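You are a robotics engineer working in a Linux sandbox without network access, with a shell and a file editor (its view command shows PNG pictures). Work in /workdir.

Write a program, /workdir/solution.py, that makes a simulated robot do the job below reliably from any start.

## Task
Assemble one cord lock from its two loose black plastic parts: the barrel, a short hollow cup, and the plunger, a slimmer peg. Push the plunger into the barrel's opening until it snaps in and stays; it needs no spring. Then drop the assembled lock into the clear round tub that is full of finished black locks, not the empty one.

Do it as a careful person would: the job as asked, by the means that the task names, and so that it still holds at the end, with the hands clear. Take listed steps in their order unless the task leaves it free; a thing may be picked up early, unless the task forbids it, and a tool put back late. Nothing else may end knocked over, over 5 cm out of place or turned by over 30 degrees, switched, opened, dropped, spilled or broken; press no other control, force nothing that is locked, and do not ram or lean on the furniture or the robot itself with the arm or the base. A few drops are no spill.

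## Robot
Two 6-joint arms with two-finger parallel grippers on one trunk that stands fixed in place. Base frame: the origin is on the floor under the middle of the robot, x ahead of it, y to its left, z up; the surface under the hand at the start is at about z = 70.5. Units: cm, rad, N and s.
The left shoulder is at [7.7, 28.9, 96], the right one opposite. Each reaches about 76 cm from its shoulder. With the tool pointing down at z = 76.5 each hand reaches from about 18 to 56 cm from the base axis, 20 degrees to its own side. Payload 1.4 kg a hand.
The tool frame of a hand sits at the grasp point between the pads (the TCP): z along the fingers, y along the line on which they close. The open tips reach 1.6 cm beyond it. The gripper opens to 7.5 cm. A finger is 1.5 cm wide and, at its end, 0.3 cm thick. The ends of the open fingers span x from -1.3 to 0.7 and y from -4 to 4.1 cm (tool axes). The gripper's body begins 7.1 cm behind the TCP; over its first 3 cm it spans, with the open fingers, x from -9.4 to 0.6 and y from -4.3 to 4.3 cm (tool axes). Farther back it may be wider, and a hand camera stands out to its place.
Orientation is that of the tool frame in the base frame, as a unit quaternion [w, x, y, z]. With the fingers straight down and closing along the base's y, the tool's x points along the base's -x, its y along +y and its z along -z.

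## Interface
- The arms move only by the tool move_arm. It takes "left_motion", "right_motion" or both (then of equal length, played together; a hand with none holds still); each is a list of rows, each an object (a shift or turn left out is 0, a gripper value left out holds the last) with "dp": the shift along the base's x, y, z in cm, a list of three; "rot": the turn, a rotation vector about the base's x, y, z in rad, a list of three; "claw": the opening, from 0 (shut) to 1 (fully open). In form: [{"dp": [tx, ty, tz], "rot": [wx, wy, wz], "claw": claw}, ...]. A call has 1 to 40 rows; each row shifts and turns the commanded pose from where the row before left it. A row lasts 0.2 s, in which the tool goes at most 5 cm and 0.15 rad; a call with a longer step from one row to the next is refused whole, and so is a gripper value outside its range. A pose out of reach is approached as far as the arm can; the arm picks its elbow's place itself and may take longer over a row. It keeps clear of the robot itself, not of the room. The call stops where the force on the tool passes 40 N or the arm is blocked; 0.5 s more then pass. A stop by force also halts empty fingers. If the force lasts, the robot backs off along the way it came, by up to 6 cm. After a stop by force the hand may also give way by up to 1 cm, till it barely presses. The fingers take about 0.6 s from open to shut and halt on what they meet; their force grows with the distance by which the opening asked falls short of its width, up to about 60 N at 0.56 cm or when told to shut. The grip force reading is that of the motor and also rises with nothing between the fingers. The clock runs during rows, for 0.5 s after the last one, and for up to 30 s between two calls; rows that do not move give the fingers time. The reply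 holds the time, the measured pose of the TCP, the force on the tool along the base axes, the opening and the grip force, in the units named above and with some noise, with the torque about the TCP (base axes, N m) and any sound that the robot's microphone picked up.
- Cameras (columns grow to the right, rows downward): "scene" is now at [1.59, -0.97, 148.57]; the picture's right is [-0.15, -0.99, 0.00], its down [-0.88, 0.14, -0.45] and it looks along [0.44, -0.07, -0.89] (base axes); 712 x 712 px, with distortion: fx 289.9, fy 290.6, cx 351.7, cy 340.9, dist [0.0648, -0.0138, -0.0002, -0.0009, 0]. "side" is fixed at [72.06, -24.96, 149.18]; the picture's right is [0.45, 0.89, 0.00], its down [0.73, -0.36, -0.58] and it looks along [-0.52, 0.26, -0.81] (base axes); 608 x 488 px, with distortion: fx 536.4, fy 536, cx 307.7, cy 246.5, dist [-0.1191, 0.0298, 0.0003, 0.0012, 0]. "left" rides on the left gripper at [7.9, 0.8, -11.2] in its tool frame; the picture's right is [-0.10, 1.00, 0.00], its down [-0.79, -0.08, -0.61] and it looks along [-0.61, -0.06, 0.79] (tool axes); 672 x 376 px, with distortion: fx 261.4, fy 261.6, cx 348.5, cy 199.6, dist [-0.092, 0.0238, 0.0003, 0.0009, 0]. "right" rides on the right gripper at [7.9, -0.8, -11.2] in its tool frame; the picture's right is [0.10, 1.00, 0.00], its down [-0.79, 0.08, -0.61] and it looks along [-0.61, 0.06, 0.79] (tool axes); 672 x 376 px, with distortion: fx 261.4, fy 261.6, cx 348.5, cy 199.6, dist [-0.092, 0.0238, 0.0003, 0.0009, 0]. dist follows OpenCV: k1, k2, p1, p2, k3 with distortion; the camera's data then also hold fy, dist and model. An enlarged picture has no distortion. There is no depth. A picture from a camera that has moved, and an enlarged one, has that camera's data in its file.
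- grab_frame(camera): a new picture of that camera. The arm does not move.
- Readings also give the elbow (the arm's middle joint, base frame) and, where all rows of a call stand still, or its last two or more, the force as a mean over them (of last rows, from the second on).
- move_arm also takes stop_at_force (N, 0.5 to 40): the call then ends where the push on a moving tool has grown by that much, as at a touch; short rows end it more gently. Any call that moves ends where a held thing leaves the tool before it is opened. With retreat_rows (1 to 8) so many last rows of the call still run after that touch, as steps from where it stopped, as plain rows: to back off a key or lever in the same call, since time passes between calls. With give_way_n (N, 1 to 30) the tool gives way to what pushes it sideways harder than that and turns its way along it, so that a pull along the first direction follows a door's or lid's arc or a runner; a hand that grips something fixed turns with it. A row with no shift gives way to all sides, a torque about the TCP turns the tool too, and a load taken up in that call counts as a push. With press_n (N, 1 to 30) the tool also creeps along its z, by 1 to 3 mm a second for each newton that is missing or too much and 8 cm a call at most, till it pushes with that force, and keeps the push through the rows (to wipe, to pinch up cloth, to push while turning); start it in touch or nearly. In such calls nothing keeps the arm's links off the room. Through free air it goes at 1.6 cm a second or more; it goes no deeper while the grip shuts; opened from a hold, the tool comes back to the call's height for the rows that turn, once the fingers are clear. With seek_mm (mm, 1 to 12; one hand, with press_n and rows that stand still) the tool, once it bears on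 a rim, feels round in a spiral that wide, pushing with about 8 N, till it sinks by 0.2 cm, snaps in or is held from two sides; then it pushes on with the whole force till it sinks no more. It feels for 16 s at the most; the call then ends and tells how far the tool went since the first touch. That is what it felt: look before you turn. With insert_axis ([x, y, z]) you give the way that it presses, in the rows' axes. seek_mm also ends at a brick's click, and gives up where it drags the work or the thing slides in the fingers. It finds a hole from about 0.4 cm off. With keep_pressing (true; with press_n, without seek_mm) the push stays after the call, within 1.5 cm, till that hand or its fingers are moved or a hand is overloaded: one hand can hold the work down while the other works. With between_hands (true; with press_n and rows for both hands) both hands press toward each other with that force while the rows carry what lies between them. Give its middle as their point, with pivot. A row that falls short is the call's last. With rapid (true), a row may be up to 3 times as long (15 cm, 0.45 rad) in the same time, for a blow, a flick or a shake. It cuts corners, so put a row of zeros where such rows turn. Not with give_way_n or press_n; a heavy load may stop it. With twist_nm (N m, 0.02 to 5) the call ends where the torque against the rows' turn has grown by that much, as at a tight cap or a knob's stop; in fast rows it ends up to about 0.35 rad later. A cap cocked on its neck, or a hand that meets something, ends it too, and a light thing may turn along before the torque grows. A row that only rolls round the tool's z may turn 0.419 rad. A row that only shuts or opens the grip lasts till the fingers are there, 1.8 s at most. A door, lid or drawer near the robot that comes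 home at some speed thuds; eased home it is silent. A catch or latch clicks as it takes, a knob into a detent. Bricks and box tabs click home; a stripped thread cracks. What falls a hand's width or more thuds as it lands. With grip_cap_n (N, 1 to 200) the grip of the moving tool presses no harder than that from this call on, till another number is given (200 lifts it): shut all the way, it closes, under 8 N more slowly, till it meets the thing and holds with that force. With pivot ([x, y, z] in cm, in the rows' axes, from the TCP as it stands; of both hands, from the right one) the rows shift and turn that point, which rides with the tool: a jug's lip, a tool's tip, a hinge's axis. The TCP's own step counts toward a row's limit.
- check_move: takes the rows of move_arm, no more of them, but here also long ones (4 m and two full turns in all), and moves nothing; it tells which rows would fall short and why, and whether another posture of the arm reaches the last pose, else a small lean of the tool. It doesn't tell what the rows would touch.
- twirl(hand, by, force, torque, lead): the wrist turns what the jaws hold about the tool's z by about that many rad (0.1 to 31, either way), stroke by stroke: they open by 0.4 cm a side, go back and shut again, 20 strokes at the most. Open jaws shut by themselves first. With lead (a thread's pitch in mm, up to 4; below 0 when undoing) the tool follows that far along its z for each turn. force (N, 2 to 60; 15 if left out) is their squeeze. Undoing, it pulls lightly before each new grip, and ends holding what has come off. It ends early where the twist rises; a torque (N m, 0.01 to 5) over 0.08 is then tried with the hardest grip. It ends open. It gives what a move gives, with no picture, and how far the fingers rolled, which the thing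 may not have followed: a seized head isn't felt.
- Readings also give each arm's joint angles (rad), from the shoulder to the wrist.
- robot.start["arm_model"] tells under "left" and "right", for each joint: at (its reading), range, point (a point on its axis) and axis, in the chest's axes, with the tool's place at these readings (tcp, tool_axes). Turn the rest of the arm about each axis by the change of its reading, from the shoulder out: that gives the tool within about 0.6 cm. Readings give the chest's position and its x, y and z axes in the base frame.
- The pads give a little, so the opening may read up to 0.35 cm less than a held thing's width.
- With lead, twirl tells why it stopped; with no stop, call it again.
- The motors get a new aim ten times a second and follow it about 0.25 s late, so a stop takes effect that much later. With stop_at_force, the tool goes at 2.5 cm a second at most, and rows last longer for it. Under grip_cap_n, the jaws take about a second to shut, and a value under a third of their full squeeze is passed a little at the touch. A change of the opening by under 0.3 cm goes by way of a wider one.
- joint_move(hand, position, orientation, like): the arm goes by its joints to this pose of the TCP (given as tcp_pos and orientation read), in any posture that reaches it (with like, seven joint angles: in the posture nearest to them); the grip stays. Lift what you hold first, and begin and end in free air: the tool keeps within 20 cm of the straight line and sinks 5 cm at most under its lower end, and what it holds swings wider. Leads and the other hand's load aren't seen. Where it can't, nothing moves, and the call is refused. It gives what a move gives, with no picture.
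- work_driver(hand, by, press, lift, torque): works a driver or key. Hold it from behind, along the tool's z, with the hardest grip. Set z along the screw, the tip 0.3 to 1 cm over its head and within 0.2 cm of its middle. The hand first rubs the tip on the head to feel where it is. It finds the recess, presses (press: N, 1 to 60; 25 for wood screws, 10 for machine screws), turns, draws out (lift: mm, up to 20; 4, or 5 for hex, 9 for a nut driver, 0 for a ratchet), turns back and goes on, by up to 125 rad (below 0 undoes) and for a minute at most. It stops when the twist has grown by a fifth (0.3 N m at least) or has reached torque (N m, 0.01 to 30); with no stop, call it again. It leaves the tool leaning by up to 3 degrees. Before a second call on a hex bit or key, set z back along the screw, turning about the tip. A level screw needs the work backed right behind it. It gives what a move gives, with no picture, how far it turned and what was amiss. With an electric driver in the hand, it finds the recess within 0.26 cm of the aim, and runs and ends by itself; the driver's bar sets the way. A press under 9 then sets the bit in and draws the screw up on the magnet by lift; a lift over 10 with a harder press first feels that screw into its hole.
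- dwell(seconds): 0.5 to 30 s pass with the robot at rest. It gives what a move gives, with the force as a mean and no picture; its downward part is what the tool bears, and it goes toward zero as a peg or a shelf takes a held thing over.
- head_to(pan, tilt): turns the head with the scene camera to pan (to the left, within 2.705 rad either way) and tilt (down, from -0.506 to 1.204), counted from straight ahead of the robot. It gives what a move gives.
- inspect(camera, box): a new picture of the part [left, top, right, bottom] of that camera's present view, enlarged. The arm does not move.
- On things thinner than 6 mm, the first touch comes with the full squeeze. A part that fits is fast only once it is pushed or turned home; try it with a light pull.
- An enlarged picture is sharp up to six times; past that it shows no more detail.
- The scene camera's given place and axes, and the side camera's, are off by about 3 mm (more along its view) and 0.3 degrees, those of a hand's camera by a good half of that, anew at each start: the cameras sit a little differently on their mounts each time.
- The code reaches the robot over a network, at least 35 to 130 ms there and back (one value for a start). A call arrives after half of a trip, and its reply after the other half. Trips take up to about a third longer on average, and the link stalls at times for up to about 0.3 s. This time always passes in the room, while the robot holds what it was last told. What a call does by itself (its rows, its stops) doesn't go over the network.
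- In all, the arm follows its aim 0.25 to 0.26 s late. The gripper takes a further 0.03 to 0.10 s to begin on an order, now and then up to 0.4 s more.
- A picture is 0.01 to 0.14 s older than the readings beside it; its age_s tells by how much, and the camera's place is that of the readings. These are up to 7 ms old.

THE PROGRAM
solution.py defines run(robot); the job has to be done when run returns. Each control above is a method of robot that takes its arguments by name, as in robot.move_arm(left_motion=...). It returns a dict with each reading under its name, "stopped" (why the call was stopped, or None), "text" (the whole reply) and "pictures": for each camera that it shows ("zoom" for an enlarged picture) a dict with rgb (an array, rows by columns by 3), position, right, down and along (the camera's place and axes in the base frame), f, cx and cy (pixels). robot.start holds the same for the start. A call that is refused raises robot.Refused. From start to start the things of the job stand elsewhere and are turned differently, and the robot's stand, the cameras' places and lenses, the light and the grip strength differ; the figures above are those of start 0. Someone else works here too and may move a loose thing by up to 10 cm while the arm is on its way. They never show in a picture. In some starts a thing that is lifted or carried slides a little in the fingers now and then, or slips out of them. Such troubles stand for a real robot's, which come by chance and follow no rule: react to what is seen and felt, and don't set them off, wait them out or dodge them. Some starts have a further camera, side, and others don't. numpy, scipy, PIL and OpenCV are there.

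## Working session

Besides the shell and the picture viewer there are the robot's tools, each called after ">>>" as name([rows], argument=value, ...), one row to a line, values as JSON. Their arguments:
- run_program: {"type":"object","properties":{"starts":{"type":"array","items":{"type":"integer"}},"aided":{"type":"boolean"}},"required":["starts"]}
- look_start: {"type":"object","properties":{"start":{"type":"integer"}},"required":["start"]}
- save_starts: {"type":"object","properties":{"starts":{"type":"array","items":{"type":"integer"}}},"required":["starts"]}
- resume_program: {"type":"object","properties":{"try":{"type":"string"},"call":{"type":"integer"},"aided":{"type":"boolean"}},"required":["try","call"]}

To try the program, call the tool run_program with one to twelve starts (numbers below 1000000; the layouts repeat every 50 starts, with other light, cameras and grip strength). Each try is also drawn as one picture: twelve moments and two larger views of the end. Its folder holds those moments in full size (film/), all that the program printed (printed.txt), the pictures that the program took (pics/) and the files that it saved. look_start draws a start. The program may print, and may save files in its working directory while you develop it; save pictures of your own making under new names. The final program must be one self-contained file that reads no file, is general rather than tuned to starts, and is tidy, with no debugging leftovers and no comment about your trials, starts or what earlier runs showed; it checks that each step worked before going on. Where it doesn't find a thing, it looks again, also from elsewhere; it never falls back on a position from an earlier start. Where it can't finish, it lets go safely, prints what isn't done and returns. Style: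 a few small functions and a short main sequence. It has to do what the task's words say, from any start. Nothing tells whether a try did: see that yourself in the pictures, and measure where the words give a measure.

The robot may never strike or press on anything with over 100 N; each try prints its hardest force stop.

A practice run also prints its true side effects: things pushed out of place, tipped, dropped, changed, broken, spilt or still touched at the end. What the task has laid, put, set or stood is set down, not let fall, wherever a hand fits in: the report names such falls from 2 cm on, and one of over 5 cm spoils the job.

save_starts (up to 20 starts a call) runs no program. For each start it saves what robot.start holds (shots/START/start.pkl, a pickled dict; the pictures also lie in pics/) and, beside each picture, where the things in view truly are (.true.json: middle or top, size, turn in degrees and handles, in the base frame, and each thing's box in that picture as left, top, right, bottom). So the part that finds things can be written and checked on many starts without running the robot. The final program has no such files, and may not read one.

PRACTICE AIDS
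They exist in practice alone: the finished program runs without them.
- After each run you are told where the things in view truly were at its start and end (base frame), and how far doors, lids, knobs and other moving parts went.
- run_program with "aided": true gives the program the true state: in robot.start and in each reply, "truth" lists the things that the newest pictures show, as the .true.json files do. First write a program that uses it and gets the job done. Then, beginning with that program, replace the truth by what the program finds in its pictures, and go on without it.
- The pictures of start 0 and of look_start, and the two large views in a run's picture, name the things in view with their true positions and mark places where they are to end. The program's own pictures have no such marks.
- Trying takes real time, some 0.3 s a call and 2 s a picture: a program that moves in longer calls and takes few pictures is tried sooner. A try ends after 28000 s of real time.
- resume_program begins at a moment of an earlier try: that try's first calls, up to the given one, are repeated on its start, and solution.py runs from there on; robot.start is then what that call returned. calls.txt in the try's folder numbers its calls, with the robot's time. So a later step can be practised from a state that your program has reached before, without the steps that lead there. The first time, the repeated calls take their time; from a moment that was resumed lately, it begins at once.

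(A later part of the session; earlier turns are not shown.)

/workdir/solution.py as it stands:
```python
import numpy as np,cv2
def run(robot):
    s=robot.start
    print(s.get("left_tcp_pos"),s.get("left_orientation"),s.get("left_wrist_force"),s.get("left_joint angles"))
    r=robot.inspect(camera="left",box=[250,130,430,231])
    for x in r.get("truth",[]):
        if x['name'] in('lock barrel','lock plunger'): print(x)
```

>>> resume_program(try="065_start96", call=50, aided=true)

```text
start 96: the program ran to its end; ended at 62 s after 1 calls; force stops 0; side effects: plunger is still touched; picture: runs/066_start96/film.png
truly, at the start (base frame, cm): lock barrel middle [61.5, 14.8, 71.2], turned -138.0 degrees; tub of cord locks middle [34.2, -15.7, 73.8], turned 91.0 degrees; bag of springs middle [40.4, -40.2, 71.7]; lock plunger middle [59.5, 0.0, 71.2], turned -90.0 degrees; empty clear tub middle [61.2, -15.5, 73.8], turned -90.0 degrees
truly, at the end (base frame, cm): lock barrel middle [60.7, 15.0, 71.3], turned -126.0 degrees; tub of cord locks middle [34.2, -15.7, 73.8], turned 91.0 degrees; lock plunger middle [60.5, 15.0, 72.4], turned -77.0 degrees; empty clear tub middle [61.2, -15.5, 73.8], turned -90.0 degrees; bag of springs middle [40.4, -40.2, 71.7]; tally count key middle [45.6, -62.7, 72.6], slid to -0.0 (shut 0.0, open 0.2); tally counter middle [47.0, -63.5, 71.5], turned -90.0 degrees
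truly, parts that move: tally count key slides from 0 (shut) to 2 (open) mm: -0 at the start, -0 to -0 on the way, -0 at the end; tally reset key slides from 0 (shut) to 2 (open) mm: -0 at the start, -0 to -0 on the way, -0 at the end; kitchen scale tare button slides from 0 (shut) to 2 (open) mm: -0 at the start, -0 to -0 on the way, -0 at the end
[60.28, 14.75, 74.85] [0.377, 0.124, 0.916, -0.053] [-2.4, 0.3, -1.4] [0.274, 0.946, 0.0, 1.573, -0.159, 1.571, 0.003]
{'name': 'lock barrel', 'centre': [60.7, 15.0, 71.3], 'size': [1.8, 1.8, 1.5], 'yaw': -126.0, 'tilt': 9, 'foot_top_z': [70.4, 72.3]}
{'name': 'lock plunger', 'centre': [60.5, 15.0, 72.4], 'size': [1.1, 1.0, 1.5], 'yaw': -77.0, 'tilt': 10, 'foot_top_z': [71.6, 73.3]}
```

>>> resume_program(try="065_start96", call=52, aided=true)

```text
start 96: the program ran to its end; ended at 65 s after 1 calls; force stops 0; side effects: plunger is still touched; picture: runs/067_start96/film.png
truly, at the start (base frame, cm): lock barrel middle [61.5, 14.8, 71.2], turned -138.0 degrees; tub of cord locks middle [34.2, -15.7, 73.8], turned 91.0 degrees; bag of springs middle [40.4, -40.2, 71.7]; lock plunger middle [59.5, 0.0, 71.2], turned -90.0 degrees; empty clear tub middle [61.2, -15.5, 73.8], turned -90.0 degrees
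truly, at the end (base frame, cm): lock barrel middle [60.7, 15.3, 71.3], turned -116.0 degrees; tub of cord locks middle [34.2, -15.7, 73.8], turned 91.0 degrees; lock plunger middle [60.1, 15.4, 72.7], turned -76.0 degrees; lock spring middle [55.5, 17.2, 70.7], turned -162.0 degrees; lock spring coils middle [56.2, 18.7, 70.7], slid to 0.0 (shut 0.0, open 0.7); lock spring coils middle [55.3, 17.7, 70.7], slid to 0.0 (shut 0.0, open 0.7); lock spring middle [55.7, 18.6, 70.7], turned 106.0 degrees; lock spring middle [56.1, 19.6, 70.7], turned -61.0 degrees; lock spring coils middle [55.7, 19.3, 70.7], slid to 0.0 (shut 0.0, open 0.7); lock spring middle [54.4, 17.7, 70.7], turned -100.0 degrees; lock spring middle [54.7, 18.5, 70.7], turned 169.0 degrees; lock spring coils middle [54.8, 18.9, 70.7], slid to 0.0 (shut 0.0, open 0.7); lock spring middle [55.7, 20.3, 70.7], turned -110.0 degrees; lock spring coils middle [55.6, 10.6, 70.7], slid to 0.0 (shut 0.0, open 0.7); lock spring coils middle [53.9, 17.8, 70.7], slid to 0.0 (shut 0.0, open 0.7); lock spring coils middle [55.0, 19.8, 70.7], slid to 0.0 (shut 0.0, open 0.7)
truly, parts that move: lock spring coils slides from 0 (shut) to 7 (open) mm: 0 at the start, 0 to 0 on the way, 0 at the end
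[60.15, 14.79, 74.91] [0.291, 0.129, 0.947, -0.034] [-2.9, 1.0, 1.5] [0.278, 1.021, 0.0, 1.309, 0.215, 1.585, 0.003]
{'name': 'lock barrel', 'centre': [60.7, 15.3, 71.3], 'size': [1.8, 1.8, 1.5], 'yaw': -116.0, 'tilt': 4, 'foot_top_z': [70.4, 72.1]}
{'name': 'lock plunger', 'centre': [60.1, 15.4, 72.7], 'size': [1.1, 1.0, 1.5], 'yaw': -76.0, 'tilt': 0, 'foot_top_z': [72.0, 73.5]}
```

```bash
cd /workdir && d=runs/065_start96; grep -v "^ held\|^touch\|^spot\|^entry" $d/log.txt | cut -c1-105 | awk '/has gone from under the plunger/{p=1} p' | grep -v plunger | head -34; ls $d | grep _s.jpg | head -5 | tr '\n' ' '
```

```text
 m24 0.00 score 0.000 
 m26 0.91 barrel [62.96 14.14 70.76] [-47.4  16.1  27.9] score 1.036 margin 0.035
Set down 0.5612394224008304 [40.65 28.5  71.5 ] [ 0.54  0.   -0.84]
 m29 0.49 barrel [43.48 28.64 67.99] [ 0.6  0.4 57.3] score 0.491 
 m30 1.00 barrel [60.96 14.94 71.41] [ 42.1 -27.4  27.6] score 1.015 margin 0.004
 m31 1.00 barrel [61.24 15.06 71.3 ] [ 42.9 -25.9  27.8] score 1.033 
 m32 0.85 barrel [61.01 15.06 71.35] [ 43.6 -23.9  28.4] score 1.030 
grip miss [ 0.13  0.06 -1.05] calls 90
 m33 0.82 barrel [61.03 15.06 71.37] [ 42.9 -25.8  27.9] score 1.026 
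grip miss [ 0.01  0.01 -0.08] calls 93
Set down 0.40912171278120946 [48.75 33.75 71.5 ] [-0.1   0.4  -0.91]
Trying again: the barrel has fallen over.
grip miss [-0.49  0.04 -1.22] calls 136
grip miss [-0.18 -0.   -0.04] calls 142
grip miss [ 0.11 -0.02  0.1 ] calls 146
grip miss [ 0.07 -0.03  0.07] calls 152
 m43 0.83 barrel [48.67 33.77 71.17] [50.3  3.1 27.3] score 0.997 margin 0.007
Set down 0.5676507719497907 [42.9  34.65 71.5 ] [ 0.55  0.01 -0.84]
 m45 1.00 barrel [49.06 34.11 71.17] [ 21.4 -45.5  27.5] score 1.017 margin 0.012
 m46 0.96 barrel [48.65 34.09 70.69] [ 19.4 -46.4  27.5] score 1.087 
 m47 0.86 barrel [48.59 33.99 70.76] [ 19.  -46.7  27.1] score 1.040 
grip miss [-0.18 -0.23 -1.47] calls 191
 m48 0.89 barrel [48.51 33.98 70.77] [ 19.5 -46.7  26.9] score 0.959 
grip miss [-0.2  -0.11  0.07] calls 196
 m49 0.85 barrel [48.55 33.95 70.83] [ 19.3 -46.8  26.9] score 0.968 
grip miss [ 0.23 -0.04  0.04] calls 203
 m50 0.90 barrel [48.53 33.96 70.86] [ 19.4 -46.7  27. ] score 0.970 
grip miss [ 0.05 -0.07  0.05] calls 209
Set down -0.66 [39.75 24.3  71.5 ] [-0.33 -0.5  -0.8 ]
Trying again: the barrel has fallen over.
grip miss [-0.07 -0.07 -0.85] calls 249
grip miss [ 0.03 -0.08 -0.  ] calls 254
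 m58 1.00 barrel [41.7  26.88 71.04] [ -2.4 -50.3  27.3] score 0.992 margin 0.010
Set down 0.5909025270887951 [48.9  28.35 71.5 ] [ 0.55  0.13 -0.82]
d027_s.jpg d034_s.jpg d044_s.jpg d051_s.jpg d059_s.jpg 
```

```bash
cd /workdir && ls && cat mk.sh && wc -l main.py && sed -n 1,420p main.py
```

```text
__pycache__
an1.py
an2.py
an3.py
body.py
body_snap.py
clean.py
core.py
crop.py
dbg.py
dbg2.py
e_a.py
e_entry.py
e_f.py
e_step.py
e_w.py
e_x.py
final_candidate.py
final_v1.py
fit0.py
fit1.py
fits.pkl
g1.py
hd.py
heap.py
kin.py
layouts.json
lib0.py
lib1.py
main.py
main_v1.py
main_v2.py
main_v3.py
main_v4.py
main_v5.py
main_v6.py
main_v7.py
mk.sh
mont.py
off.py
pics
rch.py
runs
shots
solution.py
st.py
start0
stats_.py
summ.py
sv.py
t1.py
t10.py
t11.py
t12.py
t13.py
t14.py
t15.py
t2.py
t20.py
t21.pkl
t21.py
t22.py
t23.py
t24.py
t3.py
t4.py
t5.py
t6.py
t7.py
t8.py
t9.py
tile.py
tips.py
todo.json
v
#!/bin/sh
if [ "$1" = final ]; then grep -v '#dbg' main.py > solution.py; else cat main.py dbg2.py $1 > solution.py; fi
python3 -m py_compile solution.py
997 main.py
"""Assembles one cord lock and puts it into the tub of finished locks.

The head camera finds the things. The left hand's camera then measures each part by fitting its outline, and steers
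the grip, the way into the bore and the check of the snap. Lengths are in cm, angles in rad, forces in N.
"""
from collections import namedtuple
from contextlib import suppress

import cv2
import numpy as np
from scipy.ndimage import map_coordinates
from scipy.spatial.transform import Rotation

UP = np.array([0.0, 0.0, 1.0])
TABLE = 70.5
WORKPLACE = np.array([48.0, 2.0, TABLE])  # the middle of the head camera's search
TUB_RADIUS, TUB_RIM, TUB_FILL = 6.8, 6.6, 4.2  # heights above the table
CELL = 0.15  # grid of the table's chart
LOOKOUTS = (None, None, (36, 15), (38, -4), (48, 10))  # whence to look after each vain search; None is the head
SWERVES = (0, 0, 0, -0.3, 0.3) * 3  # for each attempt, the hand's heading beside straight out from the shoulder

JOINTS = [0, 1, 3, 4, 5, 6]  # the joints that move
STIFFNESS = np.array([8000, 8000, 8000, 1050, 1000, 1000])  # N cm / rad
FINE = [1, 3, 4]  # shoulder, wrist pitch and wrist yaw make the small moves
CREEP, PLAY = 0.1, np.array([1.8, 0.6])  # their least step; the play that friction leaves to the first two
FINGERTIP = np.array([0.55, 0.0, 1.6])  # the fingers' corner on the camera's side, in tool axes
TILTS = (0.6, 0.65, 0.7, 0.75, 0.8, 0.85, 0.9, 0.95)  # outward tilts of the tool, for a view from the side
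TILT_RANGE = (-0.66, 1.0)  # beyond it the gripper's body or its camera comes too near the table
TRUNK = 21.5  # the hand's camera stays ahead of this x
LEAN = 0.3  # of the plunger while its edge goes into the bore
ROLL = 1.2  # of the tool over the tub, so that the lock lands on its round side

LENGTH = 1.5  # of either part
SEAT = 0.69  # how deep the plunger sits once it has snapped in
ENTERED = 0.42  # from this depth on it cannot be resting on the rim
GRIP_HEIGHT, LOWEST_GRIP = 1.03, 0.82  # of the fingers' corner above the plunger's tip; lower, it would meet the barrel
BY_THE_END, BY_THE_BALL = (-0.25, 0, -0.23), (-0.45, 0, -0.25)  # where a fallen part is held, from that corner
LYING = 1.47  # between a lying part's axis and the vertical

# The parts are bodies of revolution: convex solids given as (radius, height) pairs, and the slants in which they rest.
Shape = namedtuple("Shape", "name solids bore slants")
BALL = [(.527, 0), (.719, .193), (.831, .467), (.907, .74), (.856, .994), (.674, 1.328), (.507, LENGTH)]
SHAFT, HEAD = [(.38, 0), (.405, .03), (.405, 1.3)], [(.525, 1.24), (.546, 1.37), (.495, LENGTH)]
SEATED_BALL = [(radius, height + SEAT - LENGTH) for radius, height in BALL]
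BARREL = Shape("barrel", [BALL], [(.459, LENGTH)], (0, 1.07, 1.4, 1.75))
PLUNGER = Shape("plunger", [SHAFT, HEAD], None, (0, LYING, np.pi))
LOCK = Shape("lock", [SEATED_BALL, SHAFT, HEAD], None, (0, 1.8))  # measured from the plunger's tip
SHAPES = (BARREL, PLUNGER, LOCK)


class Setback(Exception):
    """A step did not work out."""


class NotFound(Setback):
    """A thing was not seen."""


class BadGrip(Setback):
    """What the fingers hold has to be set down and gripped anew."""


# ---------------------------------------------------------------- geometry

def unit(v):
    return np.asarray(v, float) / np.linalg.norm(v)


def turn(vector):
    return cv2.Rodrigues(np.asarray(vector, float))[0]


def rotvec(matrix):
    return Rotation.from_matrix(matrix).as_rotvec()


def swing(a, b):
    """The shortest turn that takes direction a to direction b."""
    normal = np.cross(a, b) + [1e-12, 0, 0]
    return turn(unit(normal) * np.arctan2(np.linalg.norm(normal), np.dot(a, b)))


def heading(yaw):
    return np.array([np.cos(yaw), np.sin(yaw), 0.0])


def attitude(yaw, tilt):
    """Tool axes with the fingers tilted from straight down toward this heading, closing across it."""
    return turn([0, 0, yaw]) @ turn([0, -tilt, 0]) @ np.diag([-1.0, 1.0, -1.0])


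def apart(a, b):
    return np.linalg.norm((a - b)[..., :2], axis=-1)


class Part(namedtuple("Part", "shape foot axis")):
    """A shape with the middle of its lower end and its direction."""

    def at(self, height):
        return self.foot + height * self.axis

    def placed(self, origin, axes):
        return Part(self.shape, origin + axes @ self.foot, axes @ self.axis)

    def relative(self, origin, axes):
        return Part(self.shape, axes.T @ (self.foot - origin), axes.T @ self.axis)

    def points(self, profile):
        angles = np.linspace(0, 2 * np.pi, 40, endpoint=False)
        rings = [np.c_[r * np.cos(angles), r * np.sin(angles), np.full(40, h)] for r, h in profile]
        return self.foot + np.vstack(rings) @ swing(UP, self.axis).T

    def slant(self):
        return np.arccos(np.clip(self.axis[2], -1, 1))

    def lowest(self):
        return self.points(sum(self.shape.solids, []))[:, 2].min()


def resting(shape, spot):
    """The ways in which a part may stand or lie at a spot."""
    axes = [np.sin(slant) * heading(yaw) + np.cos(slant) * UP for slant in shape.slants
            for yaw in np.linspace(0, 2 * np.pi, 12 if 0 < slant < np.pi else 1, endpoint=False)]
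    return [Part(shape, spot - np.mean(shape.solids[0], axis=0)[1] * axis, axis) for axis in axes]


# ---------------------------------------------------------------- pictures

class View:
    """A picture with its camera; `hidden` marks the pixels that are known to show something else."""

    def __init__(self, picture):
        self.rgb = picture["rgb"]
        self.eye = np.array(picture["position"], float)
        self.axes = Rotation.from_matrix(np.transpose([picture[k] for k in ("right", "down", "along")])).as_matrix()
        self.f, self.centre = picture["f"], np.array([picture["cx"], picture["cy"]])
        self.dist = picture.get("dist", [0, 0])
        self.light = cv2.GaussianBlur(np.sqrt(self.rgb[..., 0] + np.float32(4)), (0, 0), 1.0)
        self.hidden = np.zeros(self.light.shape, np.uint8)

    def changed(self, **fields):
        other = View.__new__(View)
        other.__dict__.update(self.__dict__, **fields)
        return other

    def project(self, points):
        v = (points - self.eye) @ self.axes
        xy = v[..., :2] / v[..., 2:]
        r2 = (xy ** 2).sum(-1, keepdims=True)
        return xy * (1 + self.dist[0] * r2 + self.dist[1] * r2 ** 2) * self.f + self.centre

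    def ray(self, uv):
        """The direction through a pixel of an enlarged picture, with depth 1."""
        return self.axes @ np.append((uv - self.centre) / self.f, 1.0)

    def depth(self, point):
        return (point - self.eye) @ self.axes[:, 2]

    def hull(self, points):
        return points[cv2.convexHull(self.project(points).astype(np.float32), returnPoints=False)[:, 0]]

    def mask(self, solids):
        mask = np.zeros(self.light.shape, np.uint8)
        for points in solids:
            cv2.fillConvexPoly(mask, np.int32(self.project(self.hull(points)) * 16), 1, shift=4)
        return mask

    def silhouette(self, part):
        return self.mask([part.points(profile) for profile in part.shape.solids])

    def without(self, part):
        return self.changed(hidden=self.hidden | cv2.dilate(self.silhouette(part), np.ones((7, 7))))


def enlarge(robot, camera, lens, points, zoom):
    """A new picture of the camera's view round one or more points, enlarged as far as they all stay in it."""
    size, uv = np.array(lens.rgb.shape[1::-1]), lens.project(np.atleast_2d(points))
    half = size / 2 * np.clip((np.ptp(uv, axis=0) / size).max(), 1 / zoom, 1)
    middle = np.clip((uv.min(0) + uv.max(0)) / 2, half, size - half)
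    box = np.r_[middle - half, middle + half].clip(0).tolist()
    return View(robot.inspect(camera=camera, box=box)["pictures"]["zoom"])


def peaks(score, least, spacing):
    """The places (row, column) where the score is highest, in falling order."""
    score = score.copy()
    while score.max() > least:
        row, column = np.unravel_index(score.argmax(), score.shape)
        yield row, column
        cv2.circle(score, (column, row), int(spacing), -1, -1)


# ---------------------------------------------------------------- measuring a part by its outline

def outline(view, points):
    """Evenly spaced points of a convex solid's outline, with their outward normals in the picture."""
    points = view.hull(points)
    points = np.vstack([points, points[:1]])
    sides = np.diff(view.project(points), axis=0)
    lengths = np.linalg.norm(sides, axis=1)
    ends = np.r_[0, np.cumsum(lengths)]
    along = np.arange(0, ends[-1], 2.5)
    k = np.searchsorted(ends, along, side="right") - 1
    share = ((along - ends[k]) / lengths[k])[:, None]
    return points[k] * (1 - share) + points[k + 1] * share, np.c_[sides[k, 1], -sides[k, 0]] / lengths[k, None]


def edges(view, uv, normals, reach):
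    """Where along each normal the picture brightens most, and how strongly."""
    steps = np.arange(-reach - 0.5, reach + 0.6, 0.5)
    spots = uv[:, None] + steps[:, None] * normals[:, None]
    values = map_coordinates(view.light, [spots[..., 1], spots[..., 0]], order=1, mode="nearest")
    rise, steps = values[:, 2:] - values[:, :-2], steps[1:-1]
    k = np.argmax(rise * (1 - 0.5 * (steps / reach) ** 2), axis=1).clip(1, len(steps) - 2)
    a, b, c = (rise[np.arange(len(k)), k + d] for d in (-1, 0, 1))
    return steps[k] + 0.5 * np.clip(0.5 * (a - c) / np.minimum(a - 2 * b + c, -1e-6), -1, 1), b


def misfit(view, part, reach, with_bore):
    """For the visible points of the outline: how they shift with the part, how far off the edges lie, which count."""
    inside = cv2.erode(view.silhouette(part), np.ones((5, 5)))
    contours = [(solid, 0.3, view.hidden | inside) for solid in part.shape.solids]
    if with_bore and part.shape.bore and part.axis @ unit(view.eye - part.foot) > 0.15:
        contours.append((part.shape.bore, 0.08, view.hidden))
    results = []
    for profile, least, hidden in contours:
        points, normals = outline(view, part.points(profile))
        uv = view.project(points)
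        seen = map_coordinates(hidden, uv.T[::-1], order=0, cval=1) == 0
        if profile in (BALL, SEATED_BALL) or (profile is not part.shape.bore and abs(part.axis[2]) < 0.3):
            middle = part.at(np.mean(profile, axis=0)[1])
            seen &= points[:, 2] > middle[2] - 0.1  # an underside is lost in mirroring and shadow
        points, normals, uv = points[seen], normals[seen], uv[seen]
        miss, strength = edges(view, uv, normals, reach)
        nudges = [*np.eye(3)] + [np.cross(d, points - part.foot) for d in np.eye(3)]
        slopes = [((view.project(points + 0.01 * d) - uv) * normals).sum(1) * 100 for d in nudges]
        results.append((np.transpose(slopes), miss, strength > least))
    return [np.concatenate(column) for column in zip(*results)]


def fit(view, guess, sway=0.1):
    """Fits a part's outline to the picture's edges: (share of the outline that was found, part)."""
    part, prior = guess, np.diag([2, 2, 2, 4 / sway, 4 / sway, 1 / sway])
    for scale in (1, 1, .7, .5, .35, .25, .2, .15, .15):
        reach = max(2.0, 0.2 * scale * view.f / view.depth(part.foot))
        slopes, miss, clear = misfit(view, part, reach, with_bore=scale < 1)
        pull = prior @ np.r_[guess.foot - part.foot, np.cross(part.axis, guess.axis)]
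        change = np.zeros(6)
        for _ in range(5):
            weight = clear / (1 + ((miss - slopes @ change) / (0.4 + 3 * scale ** 2)) ** 2)
            change = np.linalg.solve(slopes.T * weight @ slopes + prior ** 2, slopes.T * weight @ miss + prior @ pull)
        part = Part(part.shape, part.foot + change[:3].clip(-1, 1), turn(change[3:]) @ part.axis)
    return np.sum(clear & (np.abs(miss) < 1.6)) / max(len(miss), 40), part


def matches(view, guess, slack):
    """Slides a part's silhouette over the picture, by up to slack: the parts at the places that are darkest for it."""
    depth, uv = view.depth(guess.foot), view.project(guess.foot)
    if depth < 5 or np.abs(uv - view.centre).max() > 3 * view.f:
        return
    shrink = min(1.0, 24 * depth / view.f)
    light = np.log(np.where(view.hidden, np.median(view.light), view.light))
    light = cv2.resize(light, None, fx=shrink, fy=shrink, interpolation=cv2.INTER_AREA)
    stamp = view.changed(f=view.f * shrink, centre=(view.centre - uv) * shrink + 70, light=np.zeros((141, 141)))
    inside = stamp.silhouette(guess)
    ring = cv2.dilate(inside, np.ones((7, 7))) - inside
    score = cv2.filter2D(light, -1, np.float32(ring / ring.sum() - inside / inside.sum()))
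    rows, columns = np.indices(score.shape)
    pixels = stamp.f / depth
    score[np.hypot(columns - uv[0] * shrink, rows - uv[1] * shrink) > slack * pixels] = 0
    for row, column in peaks(score, max(0.06, 0.5 * score.max()), pixels):
        yield guess._replace(foot=view.eye + depth * view.ray((np.array([column, row]) + 0.5) / shrink - 0.5))


def likeness(view, part):
    """How well the picture's darkness agrees with a part's black body and its still blacker bore."""
    model = view.silhouette(part)
    near = cv2.dilate(model, np.ones((int(1.6 * view.f / view.depth(part.foot)),) * 2)) > view.hidden
    if part.shape.bore and part.axis @ (view.eye - part.at(LENGTH)) > 0:
        model = model + view.mask([part.points(part.shape.bore)])
    return -np.corrcoef(model[near], np.log(np.minimum(view.light[near], np.median(view.light))))[0, 1]


def measure(view, guesses, slack, least=0.7):
    """The part that fits best, from guesses of how it stands; None if none shows this least share of its outline."""
    fits = [fit(view, start) for guess in guesses for start in matches(view, guess, slack)]
    scores = [(likeness(view, part) + 0.15 * share + 0.06 * part.axis[2], part)
              for share, part in fits if share > least]
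    note(view, fits, scores)  #dbg
    return max([(0.7, None)] + scores, key=lambda score: score[0])[1]


# ---------------------------------------------------------------- finding things on the table

def chart(view, height):
    """The picture spread out on a level plane above the table: (places, colours, where they are known)."""
    x, y = np.meshgrid(np.arange(18, 84, CELL), np.arange(-42, 44, CELL), indexing="ij")
    places = np.dstack([x, y, np.full_like(x, TABLE + height)])
    layers = np.float32(np.dstack([view.rgb, 1 - view.hidden]))
    layers = cv2.remap(layers, np.float32(view.project(places)), None, cv2.INTER_LINEAR)
    return places, layers[..., :3], (layers[..., 3] > 0.9) & (view.depth(places) > 0)


def ring_mean(image, inner, outer, sector=None):
    n = int(outer / CELL) + 1
    x, y = np.mgrid[-n:n + 1, -n:n + 1] * CELL
    kernel = (np.hypot(x, y) >= inner) & (np.hypot(x, y) <= outer)
    if sector is not None:
        kernel &= np.arctan2(y, x) // (np.pi / 4) % 8 == sector
    return cv2.filter2D(image, -1, np.float32(kernel / kernel.sum()))


def room_in(mask):
    """How far each place of the chart lies inside a mask."""
    return cv2.distanceTransform(np.pad(np.uint8(mask), 1), cv2.DIST_L2, 5)[1:-1, 1:-1] * CELL


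def find_tubs(view):
    """The middles of the clear tubs' rims: (all of them, those with black contents)."""
    places, colours, known = chart(view, TUB_RIM)
    pale = np.uint8(np.clip(150 * colours[..., 2] / (colours[..., 0] + 8), 0, 255))
    ridge = np.clip((np.float32(pale) - cv2.medianBlur(pale, 13)) / 9, -1, 1) * known
    rims = list(peaks(ring_mean(ridge, TUB_RADIUS - 0.15, TUB_RADIUS + 0.15), 0.42, 10 / CELL))
    dark = known & (ring_mean(colours[..., 0], 0, 3) < 0.45 * np.median(colours[known, 0]))
    return [places[at] for at in rims], [places[at] for at in rims if dark[at]]


def find_wood(colours, known):
    """Masks of the bare wood and of the whole table."""
    red, green, blue = cv2.split(colours)
    yellow = cv2.blur((green - blue) / (red + 8), (5, 5))
    wood = cv2.morphologyEx(np.uint8(yellow > 0.7 * np.median(yellow[known])), cv2.MORPH_OPEN, np.ones((9, 9)))
    contour = max(cv2.findContours(wood, cv2.RETR_EXTERNAL, cv2.CHAIN_APPROX_SIMPLE)[0], key=cv2.contourArea)
    return wood, cv2.fillConvexPoly(np.zeros_like(wood), cv2.convexHull(contour), 1)


def in_the_open(view, place, tubs):
    """Whether a place is seen past the tubs and not through one."""
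    sight = place + np.outer(np.linspace(0, TUB_FILL + 1, 4), (view.eye - place) / (view.eye - place)[2])
    return all(apart(sight, tub).min() > TUB_RADIUS for tub in tubs)


def find_spots(view, tubs, shoulder):
    """The small black things on the table, the plainest first: (those as wide as a barrel, the slimmer ones)."""
    places, colours, known = chart(view, LENGTH / 2)
    table = (room_in(find_wood(colours, known)[1] & known) > 1.8) & (apart(places, shoulder) < 76)
    light = np.log(np.maximum(colours[..., 0] / np.median(colours[known, 0]), 0.2))
    core, flank = ring_mean(light, 0, 0.4), ring_mean(light, 0.55, 0.85)
    around = np.sort([ring_mean(light, 1.4, 2.0, sector) for sector in range(8)], axis=0)[1]
    contrast, wide, slim = (around - (2 * core + flank) / 3) * table, [], []
    for at in peaks(contrast, 0.3, 1.5 / CELL):
        if in_the_open(view, places[at], tubs) and (core[at] < -1.15 or contrast[at] > 0.65):
            (wide if flank[at] - core[at] < 0.3 * (around[at] - core[at]) else slim).append(places[at])
            print("spot", places[at], "core %.2f flank %.2f around %.2f" % (core[at], flank[at], around[at]))  #dbg
    return wide, slim


def find_bare_place(view, shoulder):
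    """The place in front of the shoulder that has the most bare table round it."""
    places, colours, known = chart(view, 0)
    handy = (np.abs(apart(places, shoulder) - 38) < 5) & (np.abs(places[..., 1] - shoulder[1]) < 6)
    return places[handy][room_in(find_wood(colours, known)[0] & known)[handy].argmax()]


def head_view(robot, point, focus):
    """The head camera's picture round a point, enlarged to this focal length."""
    lens = View(robot.grab_frame(camera="scene")["pictures"]["scene"])
    return enlarge(robot, "scene", lens, point, focus / lens.f)


class Scene:
    """What was last seen on the table; `height` is the table's height by the arm's own readings."""

    def __init__(self):
        self.tubs, self.full, self.wide, self.slim = [], [], [], []
        self.bare, self.height = None, TABLE


# ---------------------------------------------------------------- the arm

class Arm:
    """One arm with its model and its camera.

    `aim` is its commanded pose and `lag` how far it comes to rest from that. `skew` is the turn that makes up for the
    error of its readings. `held` is the part in its fingers, in tool axes; `locked` tells whether the parts are joined.
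    """

    def __init__(self, robot, side):
        self.robot, self.side, self.reply = robot, side, robot.start
        model, chest = robot.start["arm_model"][side], np.array(robot.start["chest position"])
        self.zero, self.range = np.array(model["at"])[JOINTS], np.array(model["range"])[JOINTS]
        self.pivots = np.array(model["point"])[JOINTS] + chest
        self.hinges = [unit(model["axis"][j]) for j in JOINTS]
        self.rest = model["tcp"] + chest, Rotation.from_matrix(np.transpose(model["tool_axes"])).as_matrix()
        self.aim = tcp, axes = self.pose()
        self.lens = View(robot.start["pictures"][side])
        self.mount = axes.T @ (self.lens.eye - tcp), axes.T @ self.lens.axes
        self.shoulder, self.tip, self.skew, self.lag = self.pivots[0], FINGERTIP, np.eye(3), 0.4 * UP
        self.held, self.locked, self.swerve = None, False, 0

    def read(self, name):
        return np.array(self.reply[f"{self.side}_{name}"])

    def pose(self):
        return self.read("tcp_pos"), Rotation.from_quat(np.roll(self.read("orientation"), -1)).as_matrix()

    def bearing(self, point):
        return np.arctan2(*(point - self.shoulder)[1::-1])

    def forward(self, angles):
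        """The tool's place, axes and Jacobian at these joint angles."""
        rot, shift, pivots, hinges = np.eye(3), np.zeros(3), [], []
        for pivot, hinge, angle in zip(self.pivots, self.hinges, angles - self.zero):
            pivots.append(rot @ pivot + shift)
            hinges.append(rot @ hinge)
            rot = rot @ turn(hinge * angle)
            shift = pivots[-1] - rot @ pivot
        tcp = rot @ self.rest[0] + shift
        return tcp, rot @ self.rest[1], np.vstack([np.cross(hinges, tcp - pivots).T, np.transpose(hinges)])
```

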